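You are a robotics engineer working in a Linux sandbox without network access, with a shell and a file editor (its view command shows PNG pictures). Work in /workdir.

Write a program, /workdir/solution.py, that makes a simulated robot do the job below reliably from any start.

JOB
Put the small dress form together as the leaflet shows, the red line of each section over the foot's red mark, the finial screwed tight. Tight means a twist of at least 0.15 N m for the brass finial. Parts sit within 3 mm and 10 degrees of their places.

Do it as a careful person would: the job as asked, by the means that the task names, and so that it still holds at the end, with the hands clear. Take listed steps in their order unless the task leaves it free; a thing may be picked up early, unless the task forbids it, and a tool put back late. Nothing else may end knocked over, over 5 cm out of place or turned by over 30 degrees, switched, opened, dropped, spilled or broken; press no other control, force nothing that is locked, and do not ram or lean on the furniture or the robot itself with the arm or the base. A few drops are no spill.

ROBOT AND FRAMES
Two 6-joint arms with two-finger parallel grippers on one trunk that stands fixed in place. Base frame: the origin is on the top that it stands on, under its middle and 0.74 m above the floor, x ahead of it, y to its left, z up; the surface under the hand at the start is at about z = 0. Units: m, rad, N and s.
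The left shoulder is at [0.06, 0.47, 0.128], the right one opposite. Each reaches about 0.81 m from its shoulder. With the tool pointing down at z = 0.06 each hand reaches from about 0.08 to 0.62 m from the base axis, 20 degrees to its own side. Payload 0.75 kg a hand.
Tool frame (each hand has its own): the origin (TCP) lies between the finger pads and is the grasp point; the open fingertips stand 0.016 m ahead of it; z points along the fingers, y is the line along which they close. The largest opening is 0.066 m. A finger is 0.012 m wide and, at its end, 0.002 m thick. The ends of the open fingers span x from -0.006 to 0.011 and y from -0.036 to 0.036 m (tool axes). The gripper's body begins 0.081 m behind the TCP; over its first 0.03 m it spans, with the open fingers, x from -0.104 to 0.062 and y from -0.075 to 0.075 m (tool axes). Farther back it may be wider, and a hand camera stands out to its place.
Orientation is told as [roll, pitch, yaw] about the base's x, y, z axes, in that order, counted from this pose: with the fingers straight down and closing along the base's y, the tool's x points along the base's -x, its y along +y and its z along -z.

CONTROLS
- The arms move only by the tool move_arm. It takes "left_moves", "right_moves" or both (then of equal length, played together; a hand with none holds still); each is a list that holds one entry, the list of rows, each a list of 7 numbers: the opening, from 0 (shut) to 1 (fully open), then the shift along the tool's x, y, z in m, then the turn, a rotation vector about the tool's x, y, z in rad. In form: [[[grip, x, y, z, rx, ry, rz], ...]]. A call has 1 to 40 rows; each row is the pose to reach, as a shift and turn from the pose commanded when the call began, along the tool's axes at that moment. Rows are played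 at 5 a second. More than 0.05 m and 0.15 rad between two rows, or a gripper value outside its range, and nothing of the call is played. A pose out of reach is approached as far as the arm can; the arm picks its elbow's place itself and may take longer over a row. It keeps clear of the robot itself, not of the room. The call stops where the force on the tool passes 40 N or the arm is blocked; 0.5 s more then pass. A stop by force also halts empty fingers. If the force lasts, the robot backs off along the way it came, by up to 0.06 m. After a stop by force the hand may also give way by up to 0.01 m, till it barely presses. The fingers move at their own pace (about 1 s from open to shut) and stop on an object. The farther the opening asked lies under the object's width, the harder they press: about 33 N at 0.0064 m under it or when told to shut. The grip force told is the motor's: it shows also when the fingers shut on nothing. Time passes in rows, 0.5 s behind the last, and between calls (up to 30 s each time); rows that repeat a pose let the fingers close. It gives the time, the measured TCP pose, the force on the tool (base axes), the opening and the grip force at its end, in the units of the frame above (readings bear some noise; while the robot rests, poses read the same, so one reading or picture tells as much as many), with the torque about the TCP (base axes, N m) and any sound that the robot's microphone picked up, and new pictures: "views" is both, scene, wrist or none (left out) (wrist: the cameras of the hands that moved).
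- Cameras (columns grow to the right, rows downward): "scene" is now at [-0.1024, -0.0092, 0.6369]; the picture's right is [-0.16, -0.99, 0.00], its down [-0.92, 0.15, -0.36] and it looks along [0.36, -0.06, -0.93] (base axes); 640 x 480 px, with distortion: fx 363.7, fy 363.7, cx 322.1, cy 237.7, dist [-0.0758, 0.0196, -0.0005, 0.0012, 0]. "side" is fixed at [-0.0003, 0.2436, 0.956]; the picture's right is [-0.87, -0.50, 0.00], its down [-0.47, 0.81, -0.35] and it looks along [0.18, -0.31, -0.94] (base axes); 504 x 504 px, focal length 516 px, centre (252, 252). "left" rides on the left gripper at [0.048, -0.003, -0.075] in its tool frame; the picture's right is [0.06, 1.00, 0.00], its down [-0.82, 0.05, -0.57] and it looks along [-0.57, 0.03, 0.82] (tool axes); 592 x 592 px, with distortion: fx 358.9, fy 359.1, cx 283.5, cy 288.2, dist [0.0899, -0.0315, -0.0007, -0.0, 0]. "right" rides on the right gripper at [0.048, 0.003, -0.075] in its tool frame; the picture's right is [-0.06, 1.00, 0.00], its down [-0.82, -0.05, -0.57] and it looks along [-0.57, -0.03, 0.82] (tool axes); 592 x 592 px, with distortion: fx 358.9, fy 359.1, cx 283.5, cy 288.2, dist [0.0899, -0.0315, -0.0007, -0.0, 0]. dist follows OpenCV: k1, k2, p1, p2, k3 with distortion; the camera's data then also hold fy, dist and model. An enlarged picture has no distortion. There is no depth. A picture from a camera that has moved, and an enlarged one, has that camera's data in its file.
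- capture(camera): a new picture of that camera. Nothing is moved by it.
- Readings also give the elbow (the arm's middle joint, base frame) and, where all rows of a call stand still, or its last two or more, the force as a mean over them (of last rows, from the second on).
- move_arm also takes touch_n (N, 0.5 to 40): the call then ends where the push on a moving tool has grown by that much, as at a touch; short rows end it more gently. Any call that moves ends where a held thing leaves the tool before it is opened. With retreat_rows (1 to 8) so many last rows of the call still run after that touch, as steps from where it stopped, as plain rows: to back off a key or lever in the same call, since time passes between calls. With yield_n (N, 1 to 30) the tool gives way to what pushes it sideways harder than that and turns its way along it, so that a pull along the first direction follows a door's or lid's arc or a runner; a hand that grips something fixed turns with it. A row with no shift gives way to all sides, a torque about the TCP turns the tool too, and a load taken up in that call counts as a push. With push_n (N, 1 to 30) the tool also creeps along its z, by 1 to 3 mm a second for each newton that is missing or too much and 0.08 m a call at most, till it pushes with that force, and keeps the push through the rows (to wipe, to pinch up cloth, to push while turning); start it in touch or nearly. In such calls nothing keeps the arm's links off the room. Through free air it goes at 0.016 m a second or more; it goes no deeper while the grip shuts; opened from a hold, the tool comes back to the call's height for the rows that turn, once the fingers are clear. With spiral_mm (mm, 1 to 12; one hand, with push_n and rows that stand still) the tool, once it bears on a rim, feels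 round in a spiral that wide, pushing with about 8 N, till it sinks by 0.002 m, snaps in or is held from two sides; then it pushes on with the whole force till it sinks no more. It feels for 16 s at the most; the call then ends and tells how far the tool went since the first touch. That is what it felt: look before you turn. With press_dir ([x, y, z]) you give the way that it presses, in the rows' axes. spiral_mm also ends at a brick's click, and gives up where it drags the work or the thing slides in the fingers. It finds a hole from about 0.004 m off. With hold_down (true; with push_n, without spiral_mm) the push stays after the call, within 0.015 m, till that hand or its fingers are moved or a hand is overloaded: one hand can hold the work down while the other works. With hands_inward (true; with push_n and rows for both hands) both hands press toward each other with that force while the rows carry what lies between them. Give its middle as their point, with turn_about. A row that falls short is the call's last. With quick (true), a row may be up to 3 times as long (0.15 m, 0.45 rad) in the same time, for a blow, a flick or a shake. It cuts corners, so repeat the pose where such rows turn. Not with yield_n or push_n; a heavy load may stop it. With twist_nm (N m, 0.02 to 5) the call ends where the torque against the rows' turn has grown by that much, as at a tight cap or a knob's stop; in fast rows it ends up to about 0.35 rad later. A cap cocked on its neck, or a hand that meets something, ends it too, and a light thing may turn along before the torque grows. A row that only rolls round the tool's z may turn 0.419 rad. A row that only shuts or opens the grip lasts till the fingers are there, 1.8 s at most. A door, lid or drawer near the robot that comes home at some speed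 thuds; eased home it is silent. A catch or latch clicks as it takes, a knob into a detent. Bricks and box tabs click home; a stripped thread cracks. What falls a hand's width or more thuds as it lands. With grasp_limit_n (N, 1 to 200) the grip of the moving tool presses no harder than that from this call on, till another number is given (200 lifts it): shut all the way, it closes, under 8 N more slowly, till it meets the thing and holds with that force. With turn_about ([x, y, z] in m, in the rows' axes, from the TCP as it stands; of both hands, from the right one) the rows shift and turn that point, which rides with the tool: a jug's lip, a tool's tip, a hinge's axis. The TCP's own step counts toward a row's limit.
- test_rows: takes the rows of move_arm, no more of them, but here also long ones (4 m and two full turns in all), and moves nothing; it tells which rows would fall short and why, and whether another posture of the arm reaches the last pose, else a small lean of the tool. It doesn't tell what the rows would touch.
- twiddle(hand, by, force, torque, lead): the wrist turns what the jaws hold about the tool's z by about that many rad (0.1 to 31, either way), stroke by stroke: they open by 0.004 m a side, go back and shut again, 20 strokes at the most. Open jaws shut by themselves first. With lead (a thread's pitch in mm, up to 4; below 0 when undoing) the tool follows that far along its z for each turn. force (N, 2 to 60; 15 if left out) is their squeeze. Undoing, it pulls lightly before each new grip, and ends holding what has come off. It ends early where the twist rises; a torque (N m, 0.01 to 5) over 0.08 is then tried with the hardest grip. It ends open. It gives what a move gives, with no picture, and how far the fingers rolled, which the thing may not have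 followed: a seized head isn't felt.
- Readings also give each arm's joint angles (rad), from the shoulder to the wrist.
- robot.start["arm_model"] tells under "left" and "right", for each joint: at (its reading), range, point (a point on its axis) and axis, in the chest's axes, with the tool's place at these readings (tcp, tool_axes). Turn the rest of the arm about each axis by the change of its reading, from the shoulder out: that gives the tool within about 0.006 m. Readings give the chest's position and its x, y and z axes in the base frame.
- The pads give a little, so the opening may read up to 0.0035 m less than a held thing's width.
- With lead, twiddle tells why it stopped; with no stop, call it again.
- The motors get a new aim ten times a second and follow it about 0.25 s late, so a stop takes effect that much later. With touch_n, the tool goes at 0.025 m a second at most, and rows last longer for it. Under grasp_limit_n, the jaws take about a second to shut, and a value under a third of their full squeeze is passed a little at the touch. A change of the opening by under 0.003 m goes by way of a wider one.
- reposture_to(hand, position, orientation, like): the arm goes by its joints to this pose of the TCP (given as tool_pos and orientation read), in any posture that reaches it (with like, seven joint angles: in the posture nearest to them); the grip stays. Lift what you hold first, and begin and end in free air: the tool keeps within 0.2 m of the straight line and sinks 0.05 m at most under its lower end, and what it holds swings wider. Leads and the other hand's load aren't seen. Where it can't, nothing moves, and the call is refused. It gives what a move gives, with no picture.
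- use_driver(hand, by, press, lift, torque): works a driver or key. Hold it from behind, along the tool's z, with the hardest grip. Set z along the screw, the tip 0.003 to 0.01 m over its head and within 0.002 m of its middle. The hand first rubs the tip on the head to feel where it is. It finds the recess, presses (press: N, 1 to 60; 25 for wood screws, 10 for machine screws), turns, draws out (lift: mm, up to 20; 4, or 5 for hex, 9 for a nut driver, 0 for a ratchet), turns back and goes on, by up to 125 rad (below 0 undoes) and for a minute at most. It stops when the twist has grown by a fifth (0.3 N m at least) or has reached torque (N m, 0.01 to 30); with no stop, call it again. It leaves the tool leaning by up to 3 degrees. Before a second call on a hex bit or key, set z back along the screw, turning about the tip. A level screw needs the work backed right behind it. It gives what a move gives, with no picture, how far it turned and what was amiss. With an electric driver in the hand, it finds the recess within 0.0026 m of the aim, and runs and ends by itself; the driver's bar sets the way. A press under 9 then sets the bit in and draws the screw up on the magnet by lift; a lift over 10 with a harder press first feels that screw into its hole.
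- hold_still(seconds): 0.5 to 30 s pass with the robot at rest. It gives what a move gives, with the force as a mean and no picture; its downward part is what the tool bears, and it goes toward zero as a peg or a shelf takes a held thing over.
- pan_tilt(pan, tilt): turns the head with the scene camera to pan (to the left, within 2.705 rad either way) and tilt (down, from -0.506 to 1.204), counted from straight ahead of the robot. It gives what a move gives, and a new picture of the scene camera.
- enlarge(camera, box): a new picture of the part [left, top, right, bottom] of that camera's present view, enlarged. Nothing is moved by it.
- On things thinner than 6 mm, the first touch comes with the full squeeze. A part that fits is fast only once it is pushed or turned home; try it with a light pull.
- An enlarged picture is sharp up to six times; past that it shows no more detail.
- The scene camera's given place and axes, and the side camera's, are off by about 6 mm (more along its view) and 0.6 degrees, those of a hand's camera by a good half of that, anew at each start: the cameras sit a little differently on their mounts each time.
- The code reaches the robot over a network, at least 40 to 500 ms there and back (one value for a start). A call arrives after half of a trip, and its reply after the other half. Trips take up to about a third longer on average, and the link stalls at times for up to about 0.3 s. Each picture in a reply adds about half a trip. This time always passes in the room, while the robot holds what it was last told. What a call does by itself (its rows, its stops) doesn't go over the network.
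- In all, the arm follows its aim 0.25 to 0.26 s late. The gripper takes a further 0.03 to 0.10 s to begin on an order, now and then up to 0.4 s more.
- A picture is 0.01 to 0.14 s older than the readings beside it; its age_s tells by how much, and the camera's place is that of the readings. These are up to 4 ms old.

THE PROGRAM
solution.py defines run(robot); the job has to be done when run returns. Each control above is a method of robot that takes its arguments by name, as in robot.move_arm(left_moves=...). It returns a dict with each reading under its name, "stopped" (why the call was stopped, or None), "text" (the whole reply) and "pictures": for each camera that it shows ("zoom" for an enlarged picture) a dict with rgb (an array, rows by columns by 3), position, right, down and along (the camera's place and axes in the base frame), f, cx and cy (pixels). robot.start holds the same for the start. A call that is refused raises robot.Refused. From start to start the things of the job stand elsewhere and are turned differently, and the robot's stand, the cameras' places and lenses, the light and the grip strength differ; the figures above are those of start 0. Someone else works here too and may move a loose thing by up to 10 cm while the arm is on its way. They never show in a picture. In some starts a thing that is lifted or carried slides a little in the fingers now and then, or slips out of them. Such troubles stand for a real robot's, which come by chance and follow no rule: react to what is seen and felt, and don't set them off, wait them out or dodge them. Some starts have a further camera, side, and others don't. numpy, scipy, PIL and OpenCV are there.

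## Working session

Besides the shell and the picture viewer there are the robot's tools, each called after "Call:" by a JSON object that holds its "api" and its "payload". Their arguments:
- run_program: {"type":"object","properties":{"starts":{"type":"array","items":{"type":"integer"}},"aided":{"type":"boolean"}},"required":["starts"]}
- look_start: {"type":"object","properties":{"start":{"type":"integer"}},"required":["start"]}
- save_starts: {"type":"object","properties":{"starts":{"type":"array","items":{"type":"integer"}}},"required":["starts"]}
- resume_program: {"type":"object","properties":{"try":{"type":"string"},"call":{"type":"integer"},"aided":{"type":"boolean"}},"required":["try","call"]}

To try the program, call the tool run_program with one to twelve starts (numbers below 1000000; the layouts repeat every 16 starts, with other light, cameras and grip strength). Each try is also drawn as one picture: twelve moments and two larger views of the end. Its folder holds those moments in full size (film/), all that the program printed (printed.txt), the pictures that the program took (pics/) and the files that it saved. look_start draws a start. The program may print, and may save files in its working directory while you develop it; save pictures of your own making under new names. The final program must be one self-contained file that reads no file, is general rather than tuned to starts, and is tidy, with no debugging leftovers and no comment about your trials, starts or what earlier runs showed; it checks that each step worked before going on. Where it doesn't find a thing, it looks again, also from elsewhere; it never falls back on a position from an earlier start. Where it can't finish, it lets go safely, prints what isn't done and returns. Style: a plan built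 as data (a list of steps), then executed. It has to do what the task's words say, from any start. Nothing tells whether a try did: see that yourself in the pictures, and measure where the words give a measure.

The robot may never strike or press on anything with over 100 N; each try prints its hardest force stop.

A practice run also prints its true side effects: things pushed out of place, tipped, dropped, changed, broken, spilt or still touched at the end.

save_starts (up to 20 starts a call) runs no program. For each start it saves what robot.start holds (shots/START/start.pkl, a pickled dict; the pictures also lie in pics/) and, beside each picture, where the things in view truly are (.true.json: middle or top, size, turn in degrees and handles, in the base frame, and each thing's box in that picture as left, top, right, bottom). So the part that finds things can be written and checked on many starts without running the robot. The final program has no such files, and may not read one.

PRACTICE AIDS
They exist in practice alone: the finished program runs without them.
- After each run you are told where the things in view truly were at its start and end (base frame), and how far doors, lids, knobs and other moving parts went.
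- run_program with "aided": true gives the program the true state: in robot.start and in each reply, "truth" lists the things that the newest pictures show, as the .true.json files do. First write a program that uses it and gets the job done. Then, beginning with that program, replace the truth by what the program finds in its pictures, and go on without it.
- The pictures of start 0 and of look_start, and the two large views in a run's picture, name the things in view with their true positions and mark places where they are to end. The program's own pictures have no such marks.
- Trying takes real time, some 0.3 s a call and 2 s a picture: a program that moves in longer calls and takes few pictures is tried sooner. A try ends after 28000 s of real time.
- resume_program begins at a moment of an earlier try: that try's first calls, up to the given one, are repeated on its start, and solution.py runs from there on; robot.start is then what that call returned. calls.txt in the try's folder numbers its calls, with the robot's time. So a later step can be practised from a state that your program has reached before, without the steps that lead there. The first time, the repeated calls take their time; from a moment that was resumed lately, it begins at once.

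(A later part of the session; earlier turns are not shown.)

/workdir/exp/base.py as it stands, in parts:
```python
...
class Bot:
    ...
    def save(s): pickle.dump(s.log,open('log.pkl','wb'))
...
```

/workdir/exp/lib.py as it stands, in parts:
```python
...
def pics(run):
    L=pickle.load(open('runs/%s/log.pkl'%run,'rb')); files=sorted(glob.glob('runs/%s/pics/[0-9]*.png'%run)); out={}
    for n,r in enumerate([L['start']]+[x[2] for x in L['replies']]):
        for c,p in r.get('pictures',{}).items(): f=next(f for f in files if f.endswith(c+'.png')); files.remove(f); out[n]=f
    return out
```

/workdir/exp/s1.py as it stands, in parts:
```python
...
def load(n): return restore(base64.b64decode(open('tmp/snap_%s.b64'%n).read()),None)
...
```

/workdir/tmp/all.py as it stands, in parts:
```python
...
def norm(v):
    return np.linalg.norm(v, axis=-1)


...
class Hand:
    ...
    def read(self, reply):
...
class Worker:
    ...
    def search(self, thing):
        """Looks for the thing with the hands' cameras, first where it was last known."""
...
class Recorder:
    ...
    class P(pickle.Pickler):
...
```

```bash
cd /workdir; cat src/e_fit.py; cat src/c_things.py
```

```text
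# ---------------------------------------------------------------- fitting shapes to pictures

class Camera(Frame):
    """A camera's frame, and the brightness, redness and yellowness in which it shows the bare table."""
    cast = np.float32([4.9, 0, 0.06])


def told_pose(picture):
    u, _, vt = np.linalg.svd(np.array([picture["right"], picture["down"], picture["along"]]).T)
    return pose(u @ vt, picture["position"])


def undistorted(picture):
    rgb = np.ascontiguousarray(picture["rgb"])
    if "dist" not in picture:
        return rgb
    f, cx, cy = picture["f"], picture["cx"] - 0.5, picture["cy"] - 0.5
    lens, pinhole = (np.array([[f, 0, cx], [0, fy, cy], [0, 0, 1]]) for fy in (picture["fy"], f))
    maps = cv2.initUndistortRectifyMap(lens, np.array(picture["dist"]), None, pinhole, rgb.shape[1::-1], cv2.CV_32FC1)
    return cv2.remap(rgb, *maps, cv2.INTER_CUBIC, borderMode=cv2.BORDER_REPLICATE)


def stitched(tiles):
    """One picture from enlarged ones of a camera that stood still."""
    f = tiles[0]["f"]
    ends = np.array([(np.array([[0, 0], t["rgb"].shape[1::-1]]) - [t["cx"], t["cy"]]) * f / t["f"] for t in tiles])
    centre, size = -ends[:, 0].min(0) - 8, (np.ptp(ends, axis=(0, 1)) - 16).astype(int)
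    rgb = np.zeros((size[1], size[0], 3), np.uint8)
    for border in (cv2.BORDER_REPLICATE, cv2.BORDER_TRANSPARENT):
        for tile in tiles:
            scale = f / tile["f"]
            warp = np.c_[np.eye(2) * scale, centre - 0.5 - scale * (np.array([tile["cx"], tile["cy"]]) - 0.5)]
            cv2.warpAffine(np.ascontiguousarray(tile["rgb"]), warp, tuple(size.tolist()), rgb, cv2.INTER_LINEAR, border)
    return dict(tiles[0], rgb=rgb, cx=centre[0], cy=centre[1])


@dataclass
class Sighting:
    """A pose fitted to a picture, the edges' weight and pull on it, and the share of the points that lie on edges."""
    T: np.ndarray
    weight: np.ndarray
    pull: np.ndarray
    share: float
    count: int


class View:
    """A picture and the frame of the camera that took it."""

    def __init__(self, picture, camera):
        self.camera, self.f, self.rgb = camera, picture["f"], undistorted(picture)
        self.centre = np.array([picture["cx"], picture["cy"]]) - 0.5
        self.size = np.array(self.rgb.shape[1::-1])
        r, g, b = np.moveaxis(np.log(cv2.GaussianBlur(self.rgb.astype(np.float32), (0, 0), 0.7) + 25), -1, 0)
        self.tones = np.dstack([(r + g + b) / 3, (r - g) * 1.5, (g - b) * 1.2])
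        self.grain = 1.5 * np.median(norm(np.diff(self.tones[::4], axis=1))) + 0.002
        self.maps = {}

    @property
    def eye(self):
        return self.camera.T[:3, 3]

    def scale(self, X):
        """Pixels to the metre at this point."""
        return self.f / max(apply(inverse(self.camera.T), X)[2], 0.02)

    def project(self, X):
        Y = apply(inverse(self.camera.T), X)
        return self.f * Y[..., :2] / np.maximum(Y[..., 2:], 1e-3) + self.centre

    def ray(self, pixel):
        flat = (np.asarray(pixel) - self.centre) / self.f
        return unit(np.concatenate([flat, np.ones_like(flat[..., :1])], -1) @ self.camera.T[:3, :3].T)

    def at_height(self, pixel, z):
        ray = self.ray(pixel)
        return self.eye + ray * (z - self.eye[2]) / ray[..., 2:]

    def inside(self, pixels, border=3):
        return np.all((pixels > border) & (pixels < self.size - 1 - border), -1)

    def sample(self, image, pixels):
        at = pixels.astype(np.float32).reshape(len(pixels), -1, 2)
        values = cv2.remap(image, at, None, cv2.INTER_LINEAR, borderMode=cv2.BORDER_REPLICATE)
        return values.reshape(pixels.shape[:-1] + image.shape[2:])

    @cached_property
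    def raw_shades(self):
        r, g, b = np.moveaxis(np.log(cv2.GaussianBlur(self.rgb.astype(np.float32), (0, 0), 1) + 8), -1, 0)
        return np.dstack([(r + g + b) / 3, r - g, g - b])

    @cached_property
    def shades(self):
        """Brightness, redness and yellowness relative to those of the picture's grey parts."""
        some, cast = self.raw_shades[::6, ::6].reshape(-1, 3), self.camera.cast
        grey = (norm((some - cast)[:, 1:]) < 0.1) & (some[:, 0] > cast[0] - 0.6)
        return self.raw_shades - (np.median(some[grey], 0) if grey.sum() > 100 else cast)

    def colour(self, pixels, *names):
        """How far, from 0 to 1, the picture shows one of these colours there."""
        shades = self.sample(self.shades, pixels)
        within = [np.minimum(shades - low, high - shades) / [0.15, 0.04, 0.04] for low, high in map(COLOURS.get, names)]
        return np.clip(0.7 + np.min(within, -1), 0, 1).max(0) * self.inside(pixels, 0)

    def trace(self, shape, T, hiders=(), spacing=5):
        """Points and directions, in the shape's frame, of its edges that this picture should show."""
        rows = shape.facing(apply(inverse(T), self.eye))
        X = apply(T, rows[:, 0])
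        pixels = self.project(X)
        along = self.project(X + rows[:, 1] @ T[:3, :3].T * MM) - pixels
        shown = np.flatnonzero(self.inside(pixels) & (norm(along) * norm(X - self.eye) > 0.15 * self.f * MM))
        shown = shown[in_sight(X[shown], self.eye, [(shape, T, -0.12 * MM), *hiders])]
        cells = (pixels[shown] // spacing) @ [3, 30000] + np.arctan2(*along[shown].T) % np.pi // (np.pi / 3)
        return rows[shown[np.unique(cells, return_index=True)[1]], :2]

    def lay(self, T, trace):
        """The traced points in the base frame and in the picture, and their normals in the picture."""
        X = apply(T, trace[:, 0])
        pixels = self.project(X)
        along = unit(self.project(X + trace[:, 1] @ T[:3, :3].T * 1e-4) - pixels)
        return X, pixels, along[:, ::-1] * [1, -1]

    def edges_across(self, pixels, normals, reach):
        """The offsets and the clearness of the edges that cross each normal."""
        steps = np.arange(-reach - 2, reach + 3)
        aside = normals[:, ::-1] * [1, -1]
        places = pixels[:, None] + normals[:, None] * steps[:, None]
        strips = np.array([self.sample(self.tones, places + k * aside[:, None]) for k in (-2, 0, 2)])
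        across = norm(np.gradient(strips.mean(0), axis=1))
        lengthwise = norm(strips[2] - strips[0]) / 4
        before, here, after = across[:, :-2], across[:, 1:-1], across[:, 2:]
        peak = (here > before) & (here >= after) & (here > 2 * lengthwise[:, 1:-1]) & self.inside(places[:, 1:-1], 1)
        offsets = steps[1:-1] + 0.5 * (before - after) / np.minimum(before - 2 * here + after, -1e-9)
        strength = np.maximum(here - self.grain, 0)
        return np.where(peak, offsets, 0), peak * strength / (strength + 2.5 * self.grain)

    def line_maps(self, cell):
        """For eight directions, how clearly an edge of it passes through or beside each cell of the picture."""
        if cell not in self.maps:
            gx, gy = (cv2.Sobel(self.tones, cv2.CV_32F, *k, scale=1 / 8) for k in ((1, 0), (0, 1)))
            double = np.sum(gx * gx - gy * gy, -1) + 2j * np.sum(gx * gy, -1)
            strength = np.maximum(np.sqrt(abs(double)) - 1.5 * self.grain, 0)
            strength, angle = strength / (strength + 3 * self.grain), np.angle(double)
            square = np.ones((cell, cell), np.uint8)
            maps = [cv2.dilate((strength * np.clip(3 * np.cos(angle - k * np.pi / 4) - 1.8, 0, 1)).astype(np.float32),
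                               square)[cell // 2::cell, cell // 2::cell] for k in range(8)]
            self.maps[cell] = [np.pad(cv2.GaussianBlur(m, (0, 0), 0.6), 60) for m in maps]
        return self.maps[cell]

    def colour_map(self, cell, names):
        if (cell, names) not in self.maps:
            pixels = np.dstack(np.meshgrid(*(np.arange(cell // 2, size, cell) for size in self.size)))
            self.maps[cell, names] = np.pad(self.colour(pixels, *names).astype(np.float32), 60)
        return self.maps[cell, names]

    def slide(self, T, trace, reach, coarseness=0.9 * MM, patches=()):
        """The pose, shifted across the view by up to the reach, that lays the most points on edges, and its score.

        Patches of pixels, colours and a weight add to the score where they come to lie on those colours.
        """
        X, pixels, normals = self.lay(T, trace[::len(trace) // 200 + 1])
        middle = X.mean(0)
        cell = int(np.clip(round(self.scale(middle) * coarseness), 2, 6))
        n = int(np.clip(reach * self.scale(middle) / cell, 1, 59))

        def gathered(maps, pixels):
            spots = (np.clip(pixels + 0.5, 0, self.size - 1) // cell).astype(int) + 60
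            return sum(m[y - n:y + n + 1, x - n:x + n + 1] for m, (x, y) in zip(maps, spots)) / len(spots)

        kinds = np.round(np.arctan2(normals[:, 1], normals[:, 0]) * 8 / np.pi).astype(int) % 8
        score = gathered([self.line_maps(cell)[k] for k in kinds], pixels)
        for patch, names, weight in patches:
            score += weight * gathered(itertools.repeat(self.colour_map(cell, names)), patch)
        gy, gx = np.mgrid[-n:n + 1, -n:n + 1]
        best = np.argmax(score * (1 - 0.1 * (gx ** 2 + gy ** 2) / n ** 2))
        ray = self.ray(self.project(middle) + cell * np.array([gx.flat[best], gy.flat[best]]))
        return shifted(T, self.eye + ray * norm(middle - self.eye) - middle), score.flat[best]

    def edge_terms(self, T, trace, spread):
        """The weight of the twist that would bring the traced points onto their likeliest edges, and its pull."""
        X, pixels, normals = self.lay(T, trace)
        offsets, clearness = self.edges_across(pixels, normals, int(2.5 * spread) + 1)
        likely = clearness * np.exp(-0.5 * (offsets / spread) ** 2)
        misses, trust = offsets[np.arange(len(X)), likely.argmax(1)], likely.max(1) ** 2 / (likely.sum(1) + 0.05)
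        R = self.camera.T[:3, :3]
        Y = (X - self.eye) @ R
        slope = np.c_[normals, -np.sum(normals * Y[:, :2], 1) / Y[:, 2]] * self.f / Y[:, 2:] @ R.T
        J = np.c_[slope, np.cross(X - T[:3, 3], slope)]
        noise = 0.4 + 0.15 * spread ** 2 + (0.15 * MM * self.f / Y[:, 2]) ** 2
        weighted = J.T * trust / noise * min(1, 60 / len(X))
        return weighted @ J, weighted @ misses

    def fit(self, shape, T, prior, covariance, hiders=(), spreads=(8, 5, 3, 2, 1.3, 1.3)):
        """Moves the shape from T till its edges lie on the picture's, held toward a prior pose."""
        for round_, spread in enumerate(spreads):
            if round_ % 2 == 0:
                trace = self.trace(shape, T, hiders)
            if len(trace) < 8:
                return Sighting(T, np.zeros((6, 6)), np.zeros(6), 0.0, 0)
            for _ in range(2):
                weight, pull = self.edge_terms(T, trace, spread)
                step = np.linalg.solve(np.eye(6) + covariance @ weight, covariance @ pull + twist_between(T, prior))
                T, pull = nudged(T, step), pull - weight @ step
        X, pixels, normals = self.lay(T, trace)
        offsets, clearness = self.edges_across(pixels, normals, 3)
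        near = abs(offsets) < 0.8 + 0.2 * MM * self.scale(X.mean(0))
        return Sighting(T, weight, pull, float(np.minimum(2 * clearness * near, 1).max(1).mean()), len(trace))


def in_sight(X, eye, hiders):
    """Which points none of the hiders (shape, pose, margin) hides from the eye."""
    clear = np.ones(len(X), bool)
    for shape, T, margin in hiders:
        local = inverse(T)
        clear[clear] = ~shape.hides(apply(local, X[clear]), apply(local, eye), margin)
    return clear


# ---------------------------------------------------------------- the things on the table
# Each has z up its axis from its underside, and its front (the red line) toward -y.

def bored(rings, sharp=(), power=2.0, red=0.0, floor=None):
    top = rings[-1][0]
    mouth = [(0, 7.9), (1.5, 6.4)] if floor is None else [(floor, 6.4)]
    return Shape([Lathe(rings, sharp, power)], Prism([*mouth, (top - 1.5, 6.4), (top, 7.9)], hollow=True), red)


SHAPES = {
    "foot": bored([(0, 57.7), (7.8, 58), (12, 55.1), (15.7, 38.1), (21.6, 21.8), (25.9, 17.9), (40, 18)],
                  sharp=(1, 2, 5), red=0.1, floor=12),
    "pole": Shape([Prism([(0, 4.5), (3, 6), (258.2, 6), (261.8, 3.1)]), Lathe([(30, 17), (34, 17)]),
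                   Lathe([(261.8, 2.9), (272.3, 2.9)])]),
    "column": bored([(0, 16), (3.8, 16), (7, 12.5), (12, 14.2), (18, 14.8), (24, 14.3), (29, 12.2), (32, 16), (36, 16)],
                    sharp=(1, 2, 6, 7)),
    "hip": bored([(0, 43.1, 26.7, 28.1), (9.9, 43.2, 26.5, 28.8), (19.8, 43.2, 26.5, 29), (29.7, 42, 26.2, 25.4),
                  (39.5, 39.4, 25.5, 23.3), (50, 35.1, 24.1, 23.6)], power=2.34, red=0.09),
    "waist": bored([(0, 35.1, 24.1, 23.5), (8.9, 31.6, 22.7, 19.8), (18.8, 29.6, 21.9, 19.9), (29.7, 31, 22.6, 20.7),
                    (42, 34.1, 24.9, 22.1)], power=2.34, red=0.09),
    "bust": bored([(0, 34.1, 24.9, 22), (9.9, 36, 29.1, 22.6), (21.8, 37.4, 32, 23.4), (33.6, 39, 30.3, 23.6),
                   (44.5, 41.5, 25.3, 22.7), (52.4, 45.1, 21, 19.7), (57.4, 44.4, 18.5, 18.2), (62.3, 39.5, 16.5, 16.7),
                   (66.3, 31.6, 15.3, 15.6), (71, 16.9, 14, 14.6)], power=2.34, red=0.09),
    "neck": bored([(0, 13.5), (10, 12.6), (20, 13.6)]),
    "plate": bored([(0, 15), (0.8, 15.9), (8, 16), (9, 15)], sharp=(1, 2)),
    "finial": Shape([Lathe([(0, 9.7), (3, 10), (5.3, 8.1), (9, 11.4), (13, 13.4), (17, 13.1), (20, 13.2), (23, 10.3),
                            (26, 6), (30.4, 2.3)], sharp=(1, 2))]),
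    "section board": Shape([Prism([(0.3, -95, 95, -135, 135), (7.8, -95, 95, -135, 135)])], spacing=4 * MM),
    "pole board": Shape([Prism([(0.3, -85, 85, -145, 145), (7.8, -85, 85, -145, 145)])], spacing=4 * MM),
    "leaflet": Shape([Prism([(0, -210, 210, -95, -94), (265, -210, 210, 52, 53)])], spacing=8 * MM),
}
RESTS = Shape([Prism([(z + end, -20, 20, -20, -6) for end in (-6, 6)]) for z in (78.5, 214.5)])  # in the pole's frame

# Brightness, redness and yellowness as logarithms relative to the table's: lowest and highest.
COLOURS = {
    "black": ((-2.0, -0.14, -0.13), (-0.35, 0.04, 0.05)),
    "wood": ((-0.4, 0.12, 0.18), (0.5, 0.25, 0.34)),
    "canvas": ((-0.55, -0.01, 0.065), (0.45, 0.09, 0.17)),
    "dark wood": ((-1.2, 0.14, 0.06), (-0.3, 0.45, 0.33)),
    "brass": ((-1.0, 0.13, 0.38), (0.4, 0.4, 1.5)),
    "red": ((-1.2, 0.5, -0.2), (0.3, 2.0, 0.3)),
    "paper": ((0.25, -0.06, -0.14), (1.2, 0.06, 0.06)),
    "steel": ((-0.7, -0.08, -0.1), (0.8, 0.05, 0.04)),
}


@dataclass
class Looks:
    """The colour that marks a thing and all that it shows, the tilts it can rest in and its turns to try (degrees)."""
    mark: str
    colours: tuple
    tilts: tuple
    turns: range


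BOARD = Looks("wood", ("wood", "canvas"), (0,), range(0, 180, 2))
SECTION = Looks("canvas", ("canvas", "wood", "red", "black"), (0, 90, -90, 180), range(0, 360, 18))
TURNED_WOOD = Looks("dark wood", ("dark wood", "black"), (0, 90), range(0, 180, 18))
LOOKS = {
    "foot": Looks("black", ("black", "red"), (0,), range(0, 360, 10)),
    "pole": Looks("brass", ("steel", "brass"), (90,), range(0, 360, 2)),
    "bust": SECTION, "hip": SECTION, "waist": SECTION, "column": TURNED_WOOD, "plate": TURNED_WOOD,
    "finial": Looks("brass", ("brass",), (0, 76, 139), range(0, 360, 24)),
    "neck": Looks("canvas", ("canvas", "wood", "black"), (0, 90), range(0, 180, 18)),
    "section board": BOARD, "pole board": BOARD,
    "leaflet": Looks("paper", ("paper",), (0,), range(-150, -30, 3)),
}
FLAT = ("foot", "section board", "pole board", "leaflet")
TABLE = np.array([[-0.07, -0.55], [0.66, 0.55]])


class Thing(Frame):
    def __init__(self, name):
        super().__init__(np.eye(4))
        self.name, self.shape, self.looks = name, SHAPES[name], LOOKS[name]
        self.found, self.front, self.failed = False, 0.0, []

    @property
    def middle(self):
        return apply(self.T, self.shape.middle)
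```

```bash
cd /workdir; export LC_ALL=C OMP_NUM_THREADS=1; cat > tmp/t1.py <<'E'
exec(open('exp/lib.py').read())
for run,ns in (('033_start104',(297,299,302,306,310)),('033_start102',(301,303,306,311,314,317,321,325,383,386,389))):
    L=pickle.load(open('runs/%s/log.pkl'%run,'rb'))
    for n in ns:
        r=L['replies'][n-1][2]
        t=[e for e in r.get('truth',[]) if 'finial' in e['name']]
        print(run,n,L['replies'][n-1][0],[ (e.get('middle'),e.get('tilt')) for e in t])
E
python tmp/t1.py
```

```text
033_start104 297 capture [(None, 0)]
033_start104 299 capture [(None, 1)]
033_start104 302 capture [(None, 1)]
033_start104 306 capture [(None, 1)]
033_start104 310 capture [(None, 90)]
033_start102 301 capture [(None, 1)]
033_start102 303 capture [(None, 1)]
033_start102 306 capture [(None, 0)]
033_start102 311 capture [(None, 0)]
033_start102 314 capture [(None, 1)]
033_start102 317 capture [(None, 4)]
033_start102 321 capture [(None, 4)]
033_start102 325 capture [(None, 74)]
033_start102 383 capture [(None, 1)]
033_start102 386 capture [(None, 1)]
033_start102 389 capture [(None, 1)]
```

```bash
cd /workdir; export LC_ALL=C OMP_NUM_THREADS=1; cat > tmp/t1.py <<'E'
exec(open('exp/lib.py').read())
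from PIL import Image
ims=[]
for run,ns in (('033_start104',(297,299,302,306)),('033_start102',(303,306,311,314,317,383,386,389))):
    L=pickle.load(open('runs/%s/log.pkl'%run,'rb')); P=pics(run)
    for n in ns:
        r=L['replies'][n-1][2]
        t=[e for e in r.get('truth',[]) if 'finial' in e['name']]
        side=L['replies'][n-1][1]['camera']
        print(run,n,{k:v for k,v in t[0].items() if k!='name'}, np.round(r[side+'_tool_pos'],4))
        ims.append(np.array(Image.open(P[n]).convert('RGB'))[200:440,170:410])
Image.fromarray(np.vstack([np.hstack(ims[i:i+4]) for i in (0,4,8)])).resize((1440,1080)).save('tmp/a.png')
E
python tmp/t1.py
```

```text
Traceback (most recent call last):
  File "/workdir/tmp/t1.py", line 10, in <module>
    print(run,n,{k:v for k,v in t[0].items() if k!='name'}, np.round(r[side+'_tool_pos'],4))
                                                                     ~^^^^^^^^^^^^^^^^^^
KeyError: 'right_tool_pos'
```

View /workdir/tmp/a.png

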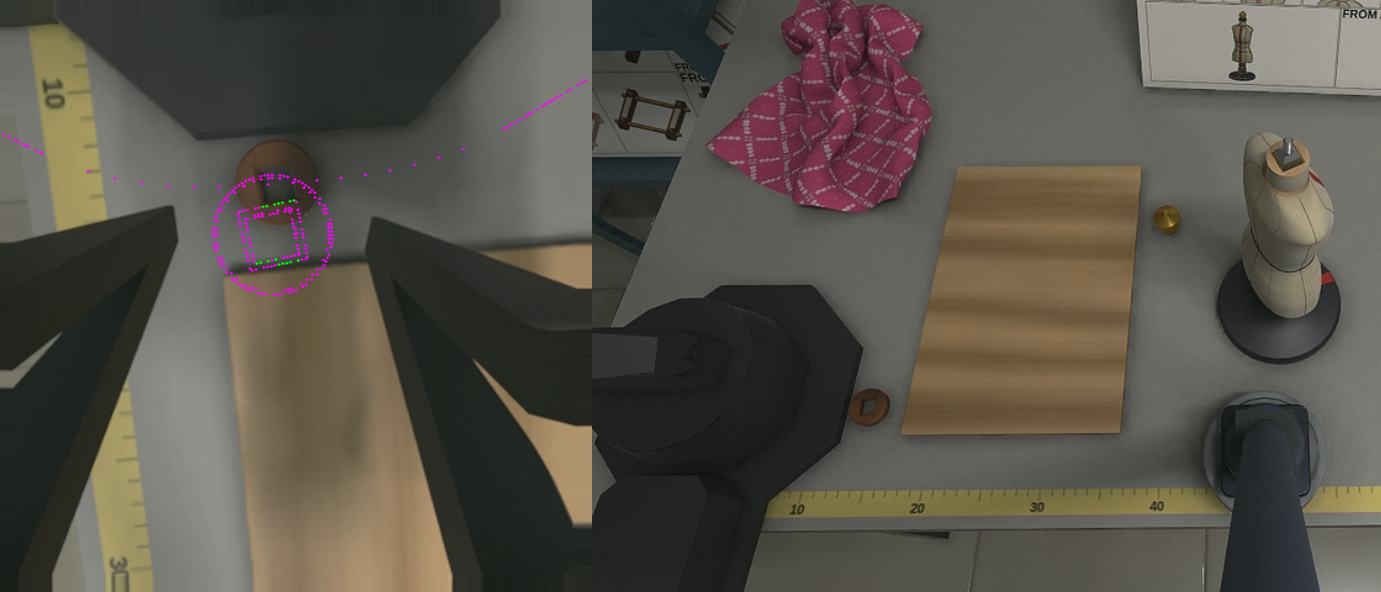

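```bash
cd /workdir; export LC_ALL=C OMP_NUM_THREADS=1; sed -i "s/np.round(r\[side+'_tool_pos'\],4)/np.round(r['pictures'][side]['position'],4)/" tmp/t1.py; python tmp/t1.py
```

```text
033_start104 297 {'centre': [0.016, -0.109, 0.054], 'size': [0.027, 0.027, 0.03], 'yaw': 9.0, 'tilt': 0, 'foot_top_z': [0.039, 0.069]} [-0.012 -0.149  0.131]
033_start104 299 {'centre': [0.188, -0.06, 0.309], 'size': [0.027, 0.027, 0.03], 'yaw': 21.0, 'tilt': 1, 'foot_top_z': [0.294, 0.325]} [ 0.174 -0.106  0.386]
033_start104 302 {'centre': [0.187, -0.067, 0.314], 'size': [0.027, 0.027, 0.03], 'yaw': 21.0, 'tilt': 1, 'foot_top_z': [0.298, 0.329]} [ 0.172 -0.111  0.391]
033_start104 306 {'centre': [0.186, -0.066, 0.299], 'size': [0.027, 0.027, 0.03], 'yaw': 21.0, 'tilt': 1, 'foot_top_z': [0.283, 0.314]} [ 0.172 -0.109  0.376]
033_start102 303 {'centre': [0.177, 0.051, 0.31], 'size': [0.027, 0.027, 0.03], 'yaw': -170.0, 'tilt': 1, 'foot_top_z': [0.295, 0.325]} [0.139 0.023 0.383]
033_start102 306 {'centre': [0.177, 0.051, 0.303], 'size': [0.027, 0.027, 0.03], 'yaw': -170.0, 'tilt': 0, 'foot_top_z': [0.288, 0.318]} [0.14  0.022 0.377]
033_start102 311 {'centre': [0.177, 0.052, 0.293], 'size': [0.027, 0.027, 0.03], 'yaw': -170.0, 'tilt': 0, 'foot_top_z': [0.278, 0.308]} [0.14  0.024 0.366]
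033_start102 314 {'centre': [0.171, 0.05, 0.317], 'size': [0.027, 0.027, 0.03], 'yaw': -170.0, 'tilt': 1, 'foot_top_z': [0.302, 0.333]} [0.136 0.022 0.391]
033_start102 317 {'centre': [0.166, 0.046, 0.323], 'size': [0.027, 0.027, 0.03], 'yaw': -169.0, 'tilt': 4, 'foot_top_z': [0.307, 0.339]} [0.135 0.02  0.399]
033_start102 383 {'centre': [0.177, 0.052, 0.305], 'size': [0.027, 0.027, 0.03], 'yaw': -14.0, 'tilt': 1, 'foot_top_z': [0.289, 0.32]} [0.172 0.1   0.38 ]
033_start102 386 {'centre': [0.177, 0.052, 0.293], 'size': [0.027, 0.027, 0.03], 'yaw': -14.0, 'tilt': 1, 'foot_top_z': [0.278, 0.308]} [0.172 0.101 0.367]
033_start102 389 {'centre': [0.177, 0.059, 0.317], 'size': [0.027, 0.027, 0.03], 'yaw': -12.0, 'tilt': 1, 'foot_top_z': [0.301, 0.332]} [0.173 0.107 0.391]
```

View /workdir/tmp/a.png

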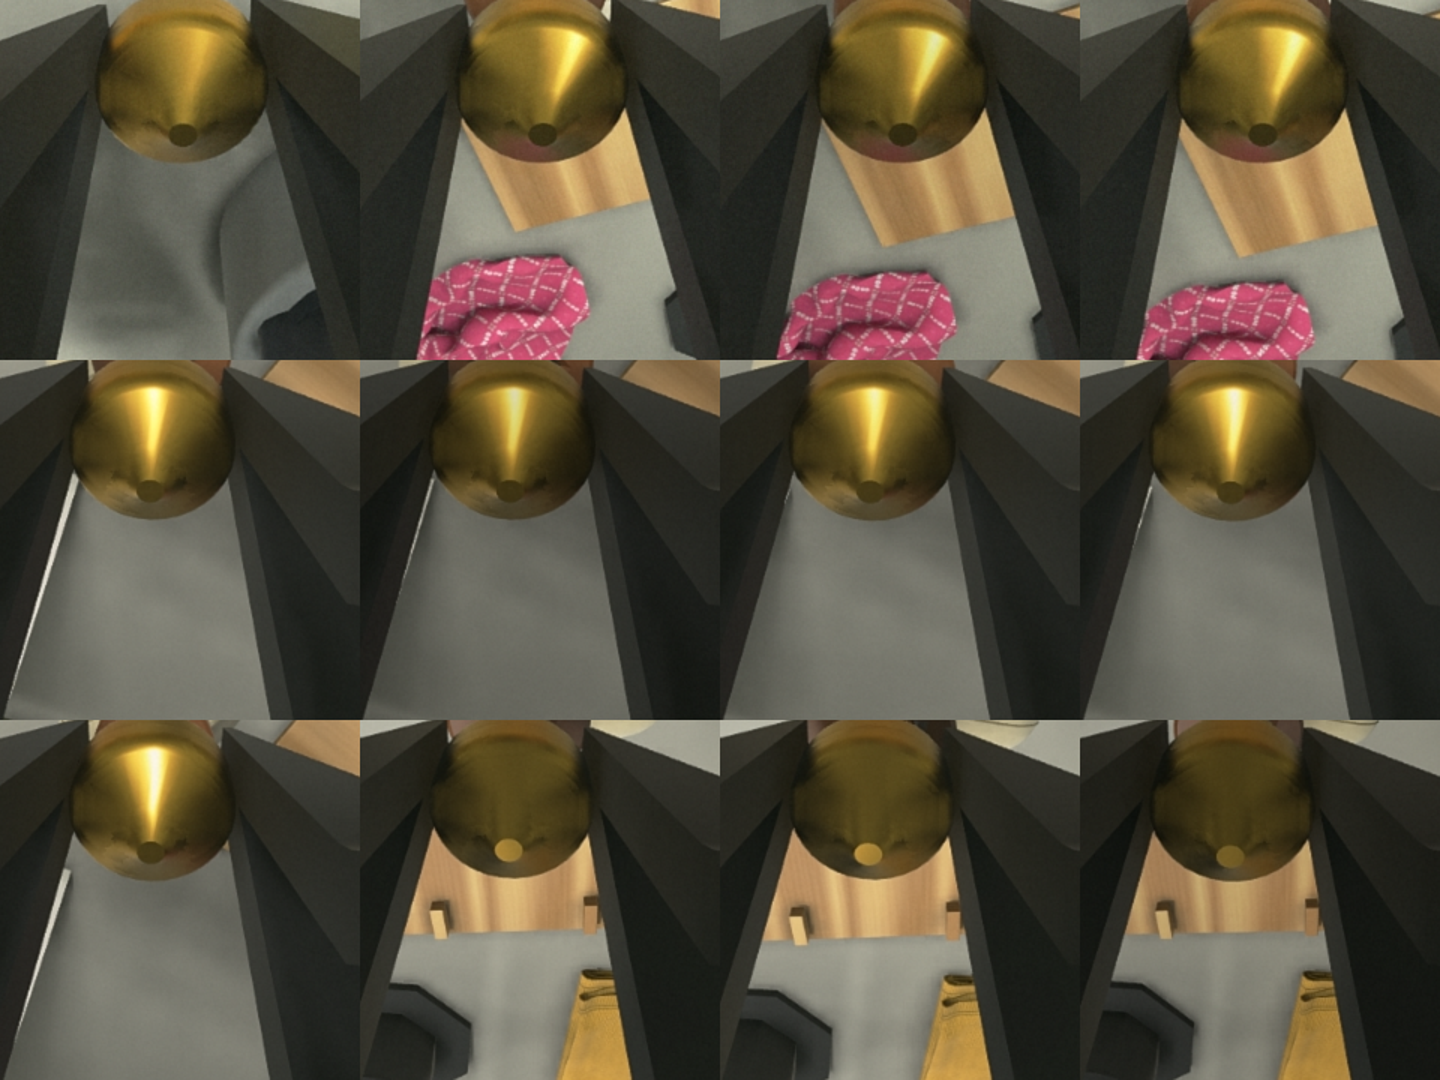

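```bash
cd /workdir; export LC_ALL=C OMP_NUM_THREADS=1; cat > tmp/t2.py <<'E'
import re,glob,sys,numpy as np
for d in sorted(glob.glob('runs/03[0-9]_*')):
    last=''
    for l in open(d+'/notes.txt'):
        w=l.split()
        if len(w)>1 and w[1].isupper(): last=w[1]
        m=re.search(r'see hand (\w+) True (.*) \(([-\d. ]+)\)\(([-\d. ]+)\)',l)
        if m and 'first' in l:
            v=np.array(m.group(3).split(),float); a=np.array(m.group(4).split(),float)
            if np.linalg.norm(v)>4.5 and last in('LINE_UP','PICK','SET_DOWN','APPROACH') and float(re.search(r' d([\d.]+)',l).group(1))<3: print(d[5:],last,l.rstrip())
E
python tmp/t2.py
```

```text
033_start101 SET_DOWN 380    see hand finial True 0.87 n41 d1.1 first 0.79 (-4.8 2.0 -4.0)(2.9 -0.2 -1.3)
033_start102 LINE_UP 311    see hand finial True 0.89 n46 d1.1 first 0.74 (5.5 3.3 -8.0)(0.4 -0.9 0.1)
033_start102 LINE_UP 314    see hand finial True 0.82 n51 d1.1 first 0.73 (6.5 3.9 -10.0)(1.7 -2.6 -0.1)
033_start102 LINE_UP 386    see hand finial True 0.93 n50 d1.1 first 0.77 (0.1 -6.9 -7.9)(-0.7 -0.7 0.1)
033_start103 LINE_UP 232    see hand bust True 0.84 n147 d1.1 first 0.84 (-1.0 -0.5 -5.7)(2.8 -3.4 -0.0)
033_start104 LINE_UP 299    see hand finial True 0.77 n63 d1.1 first 0.67 (1.4 6.3 -8.0)(1.7 0.2 0.1)
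033_start98 APPROACH 272    see hand finial True 0.70 n69 d1.9 first 0.67 (-0.0 0.7 4.7)(0.2 0.3 0.2)
033_start99 APPROACH 107    see hand hip True 0.58 n228 d1.9 first 0.14 (-5.1 0.0 -29.6)(0.7 1.0 1.6)
```

```bash
cd /workdir; export LC_ALL=C OMP_NUM_THREADS=1; cat > tmp/t2.py <<'E'
import re,glob,sys,numpy as np
n=0
for d in sorted(glob.glob('runs/0[0-9][0-9]_*')):
    last=''; held=False
    try: ls=list(open(d+'/notes.txt'))
    except: continue
    for l in ls:
        w=l.split()
        if len(w)>1 and w[1].isupper(): last=w[1]
        m=re.search(r'see hand (finial) (\w+) (.*) \(([-\d. ]+)\)\(([-\d. ]+)\)',l)
        if m and last in('LINE_UP','SET_DOWN'):
            n+=1
            v=np.array(m.group(4).split(),float); a=np.array(m.group(5).split(),float)
            if np.linalg.norm(v)>1.8 or m.group(2)!='True': print(d[5:],last,l.rstrip())
print(n)
E
python tmp/t2.py; grep -n -A16 "def check_hold" old/src_ctx7/m_work.py
```

```text
018_start48 SET_DOWN 303    see hand finial True 0.80 n55 d1.1 (0.6 -0.6 1.8)(-1.0 -0.1 0.1)
018_start57 SET_DOWN 315    see hand finial True 0.85 n89 d1.1 (0.2 0.1 -3.6)(0.6 -1.3 -0.1)
033_start101 SET_DOWN 380    see hand finial True 0.87 n41 d1.1 first 0.79 (-4.8 2.0 -4.0)(2.9 -0.2 -1.3)
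033_start102 LINE_UP 311    see hand finial True 0.89 n46 d1.1 first 0.74 (5.5 3.3 -8.0)(0.4 -0.9 0.1)
033_start102 LINE_UP 314    see hand finial True 0.82 n51 d1.1 first 0.73 (6.5 3.9 -10.0)(1.7 -2.6 -0.1)
033_start102 LINE_UP 386    see hand finial True 0.93 n50 d1.1 first 0.77 (0.1 -6.9 -7.9)(-0.7 -0.7 0.1)
033_start104 LINE_UP 299    see hand finial True 0.77 n63 d1.1 first 0.67 (1.4 6.3 -8.0)(1.7 0.2 0.1)
181
158:    def check_hold(self, hand):
159-        """Measures how the thing sits in the fingers, where it may have slid. Returns the picture."""
160-        thing, view = hand.held, self.cell.capture(hand)
161-        if hand.width < 4 * MM:
162-            hand.lose_load()
163-            raise Trouble(f"the {thing.name} has slipped out")
164-        self.belief.loosen(thing, np.array([1, 0.3, 1]) * MM, np.array([0.5, 1.5, 0.5]) * DEG, hand.T)
165-        swung = 3 if thing.name == "finial" else 14
166-        if not self.cell.sight(view, thing, (np.array([7, 1, 7]) * MM, np.array([3, swung, 6]) * DEG, hand.T)):
167-            raise Trouble(f"the {thing.name} isn't seen in the fingers")
168-        return view
169-
170-    def let_go(self, hand, parent=None):
171-        """Opens the fingers and backs away from what is between them."""
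172-        thing = hand.held
173-        hand.held = None
174-        if thing:
```

```bash
cd /workdir; export LC_ALL=C OMP_NUM_THREADS=1; cp -r src old/src_ctx9; cat src/bb_belief.py | sed -n 1,93p; grep -n -A8 "^def scatter" src/*.py; cat src/z_plan.py; cat build.sh; cat tmp/ed.py
```

```text
# ---------------------------------------------------------------- what is believed of all poses

class Frame:
    """A pose that rides on its parent's. Its unknowns are a twist in its own axes."""
    size = 6

    def __init__(self, local, parent=None):
        self.local, self.parent = local, parent

    @property
    def T(self):
        return self.local if self.parent is None else self.parent.T @ self.local

    def slopes(self):
        return np.kron(np.eye(2), self.T[:3, :3])

    def nudge(self, step):
        self.local = self.local @ pose(turn(step[3:]), step[:3])


class Belief:
    """A Kalman filter over the errors of the arms and cameras and the poses of the things."""

    def __init__(self):
        self.slots, self.P = {}, np.zeros((0, 0))

    def add(self, frame, spreads=0.0):
        self.slots[frame] = slice(len(self.P), len(self.P) + frame.size)
        self.P = np.pad(self.P, (0, frame.size))
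        self.fade(frame, 0, spreads)
        return frame

    def slopes(self, frame, seen_from=None):
        """How the frame's twist, or its twist relative to another frame, changes with the unknowns."""
        J, origin = np.zeros((6, len(self.P))), frame.T[:3, 3]
        for link, sign in ((frame, 1), (seen_from, -1)):
            while link:
                J[:, self.slots[link]] += sign * lever(origin - link.T[:3, 3]) @ link.slopes()
                link = link.parent
        return J

    def covariance(self, frame, seen_from=None):
        J = self.slopes(frame, seen_from)
        return J @ self.P @ J.T

    def doubt(self, frame, seen_from, point):
        """The largest spread, in m, of a point of the frame relative to the other frame."""
        return widest(self.covariance(frame, seen_from), frame.T[:3, :3] @ point)

    def loosen(self, frame, shift, tilt, about):
        own = frame.slopes()
        self.P[self.slots[frame], self.slots[frame]] += own.T @ scatter(frame.T, shift, tilt, about) @ own

    def fade(self, frame, kept, spreads=0.0):
        """Lets what is known of the frame give way to fresh errors of these spreads."""
        slot = self.slots[frame]
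        self.P[slot] *= kept
        self.P[:, slot] *= kept
        self.P[slot, slot] += np.eye(frame.size) * np.square(spreads) * (1 - kept ** 2)

    def put(self, frame, T, parent=None):
        """Forgets what was known of the frame, and sets its pose."""
        self.fade(frame, 0)
        frame.parent, frame.local = parent, T if parent is None else inverse(parent.T) @ T

    def attach(self, frame, parent):
        """Lets the frame ride on another parent from now on."""
        F, T = np.eye(len(self.P)), frame.T
        F[self.slots[frame]] = frame.slopes().T @ self.slopes(frame, parent)
        self.P = F @ self.P @ F.T
        frame.parent, frame.local = parent, T if parent is None else inverse(parent.T) @ T

    def fuse(self, frame, seen_from, T, weight, pull=0.0):
        """Takes in that the frame lies at T, or a pull away, were the other frame right. The weight may be singular."""
        relative = T if seen_from is None else inverse(seen_from.T) @ T
        moved = np.zeros(len(self.P))
        for _ in range(3):
            J = self.slopes(frame, seen_from)
            gain = self.P @ J.T @ np.linalg.inv(np.eye(6) + weight @ J @ self.P @ J.T)
            miss = twist_between(frame.T, relative if seen_from is None else seen_from.T @ relative)
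            step = gain @ (weight @ (miss + J @ moved) + pull) - moved
            for link, slot in self.slots.items():
                link.nudge(step[slot])
            moved += step
        self.P = self.P - gain @ weight @ J @ self.P
        self.P = (self.P + self.P.T) / 2

    def pin(self, frame, seen_from, T, shift, tilt, about):
        """Takes in that the frame lies at T, to within these spreads along and about the axes of another pose."""
        G = np.linalg.inv(lever(frame.T[:3, 3] - about[:3, 3]) @ np.kron(np.eye(2), about[:3, :3]))
        self.fuse(frame, seen_from, T, G.T / np.r_[np.broadcast_to(shift, 3), np.broadcast_to(tilt, 3)] ** 2 @ G)
src/a_head.py:110:def scatter(T, shift, tilt, about):
src/a_head.py-111-    """The covariance of T's twist, if it may shift along and turn about the axes of another pose."""
src/a_head.py-112-    G = lever(T[:3, 3] - about[:3, 3]) @ np.kron(np.eye(2), about[:3, :3])
src/a_head.py-113-    return G * np.r_[np.broadcast_to(shift, 3), np.broadcast_to(tilt, 3)] ** 2 @ G.T
src/a_head.py-114-
src/a_head.py-115-
src/a_head.py-116-def widest(covariance, reach):
src/a_head.py-117-    """The largest spread, in m, that a twist's covariance gives a point so far from its origin."""
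src/a_head.py-118-    L = lever(reach)[:3]


# ---------------------------------------------------------------- the plan

@dataclass
class Step:
    title: str
    skill: Callable
    arguments: tuple = ()


PLAN = [
    Step("clear the view", Builder.clear_view),
    Step("look over the table", Builder.survey),
    Step("learn the left arm's errors", Builder.calibrate, ("left",)),
    Step("learn the right arm's errors", Builder.calibrate, ("right",)),
    Step("stand the pole in the foot", Builder.fit, (POLE,)),
    Step("slide on the column", Builder.fit, (COLUMN,)),
    Step("slide on the hip section", Builder.fit, (HIP,)),
    Step("slide on the waist section", Builder.fit, (WAIST,)),
    Step("slide on the bust section", Builder.fit, (BUST,)),
    Step("slide on the neck piece", Builder.fit, (NECK,)),
    Step("slide on the neck plate", Builder.fit, (PLATE,)),
    Step("screw the finial on", Builder.screw_on, (FINIAL,)),
    Step("look the form over", Builder.check_form, (POLE, COLUMN, HIP, WAIST, BUST, NECK, PLATE, FINIAL)),
]
ATTEMPTS = 12


def carry_out(builder, step):
    for _ in range(ATTEMPTS):
        try:
            step.skill(builder, *step.arguments)
            return True
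        except MISHAPS as trouble:
            print(f"Trying to {step.title}: {trouble}.")
            builder.recover()
    return False


def run(robot):
    builder = Builder(robot)
    for number, step in enumerate(PLAN):
        if not carry_out(builder, step):
            print("Not done: " + "; ".join(left.title for left in PLAN[number:]) + ".")
            return
    print("The dress form is put together.")
#!/bin/sh
export LC_ALL=C
if [ "$1" = final ]; then cat src/*.py > solution.py; else cat src/*.py $1 exp/wrap.py > solution.py; fi
python -m py_compile solution.py
import re
def sub(f,a,b,n=1):
    p='/workdir/src/'+f; s=open(p).read(); assert s.count(a)>=1,(f,a[:60]); assert n!=1 or s.count(a)==1,(f,'many',a[:60]); open(p,'w').write(s.replace(a,b))
def cut(f,a,b,new):
    """replace from the start of a up to (not including) b; b=None: to the end"""
    p='/workdir/src/'+f; s=open(p).read(); i=s.index(a); j=len(s) if b is None else s.index(b,i); open(p,'w').write(s[:i]+new+s[j:])
```

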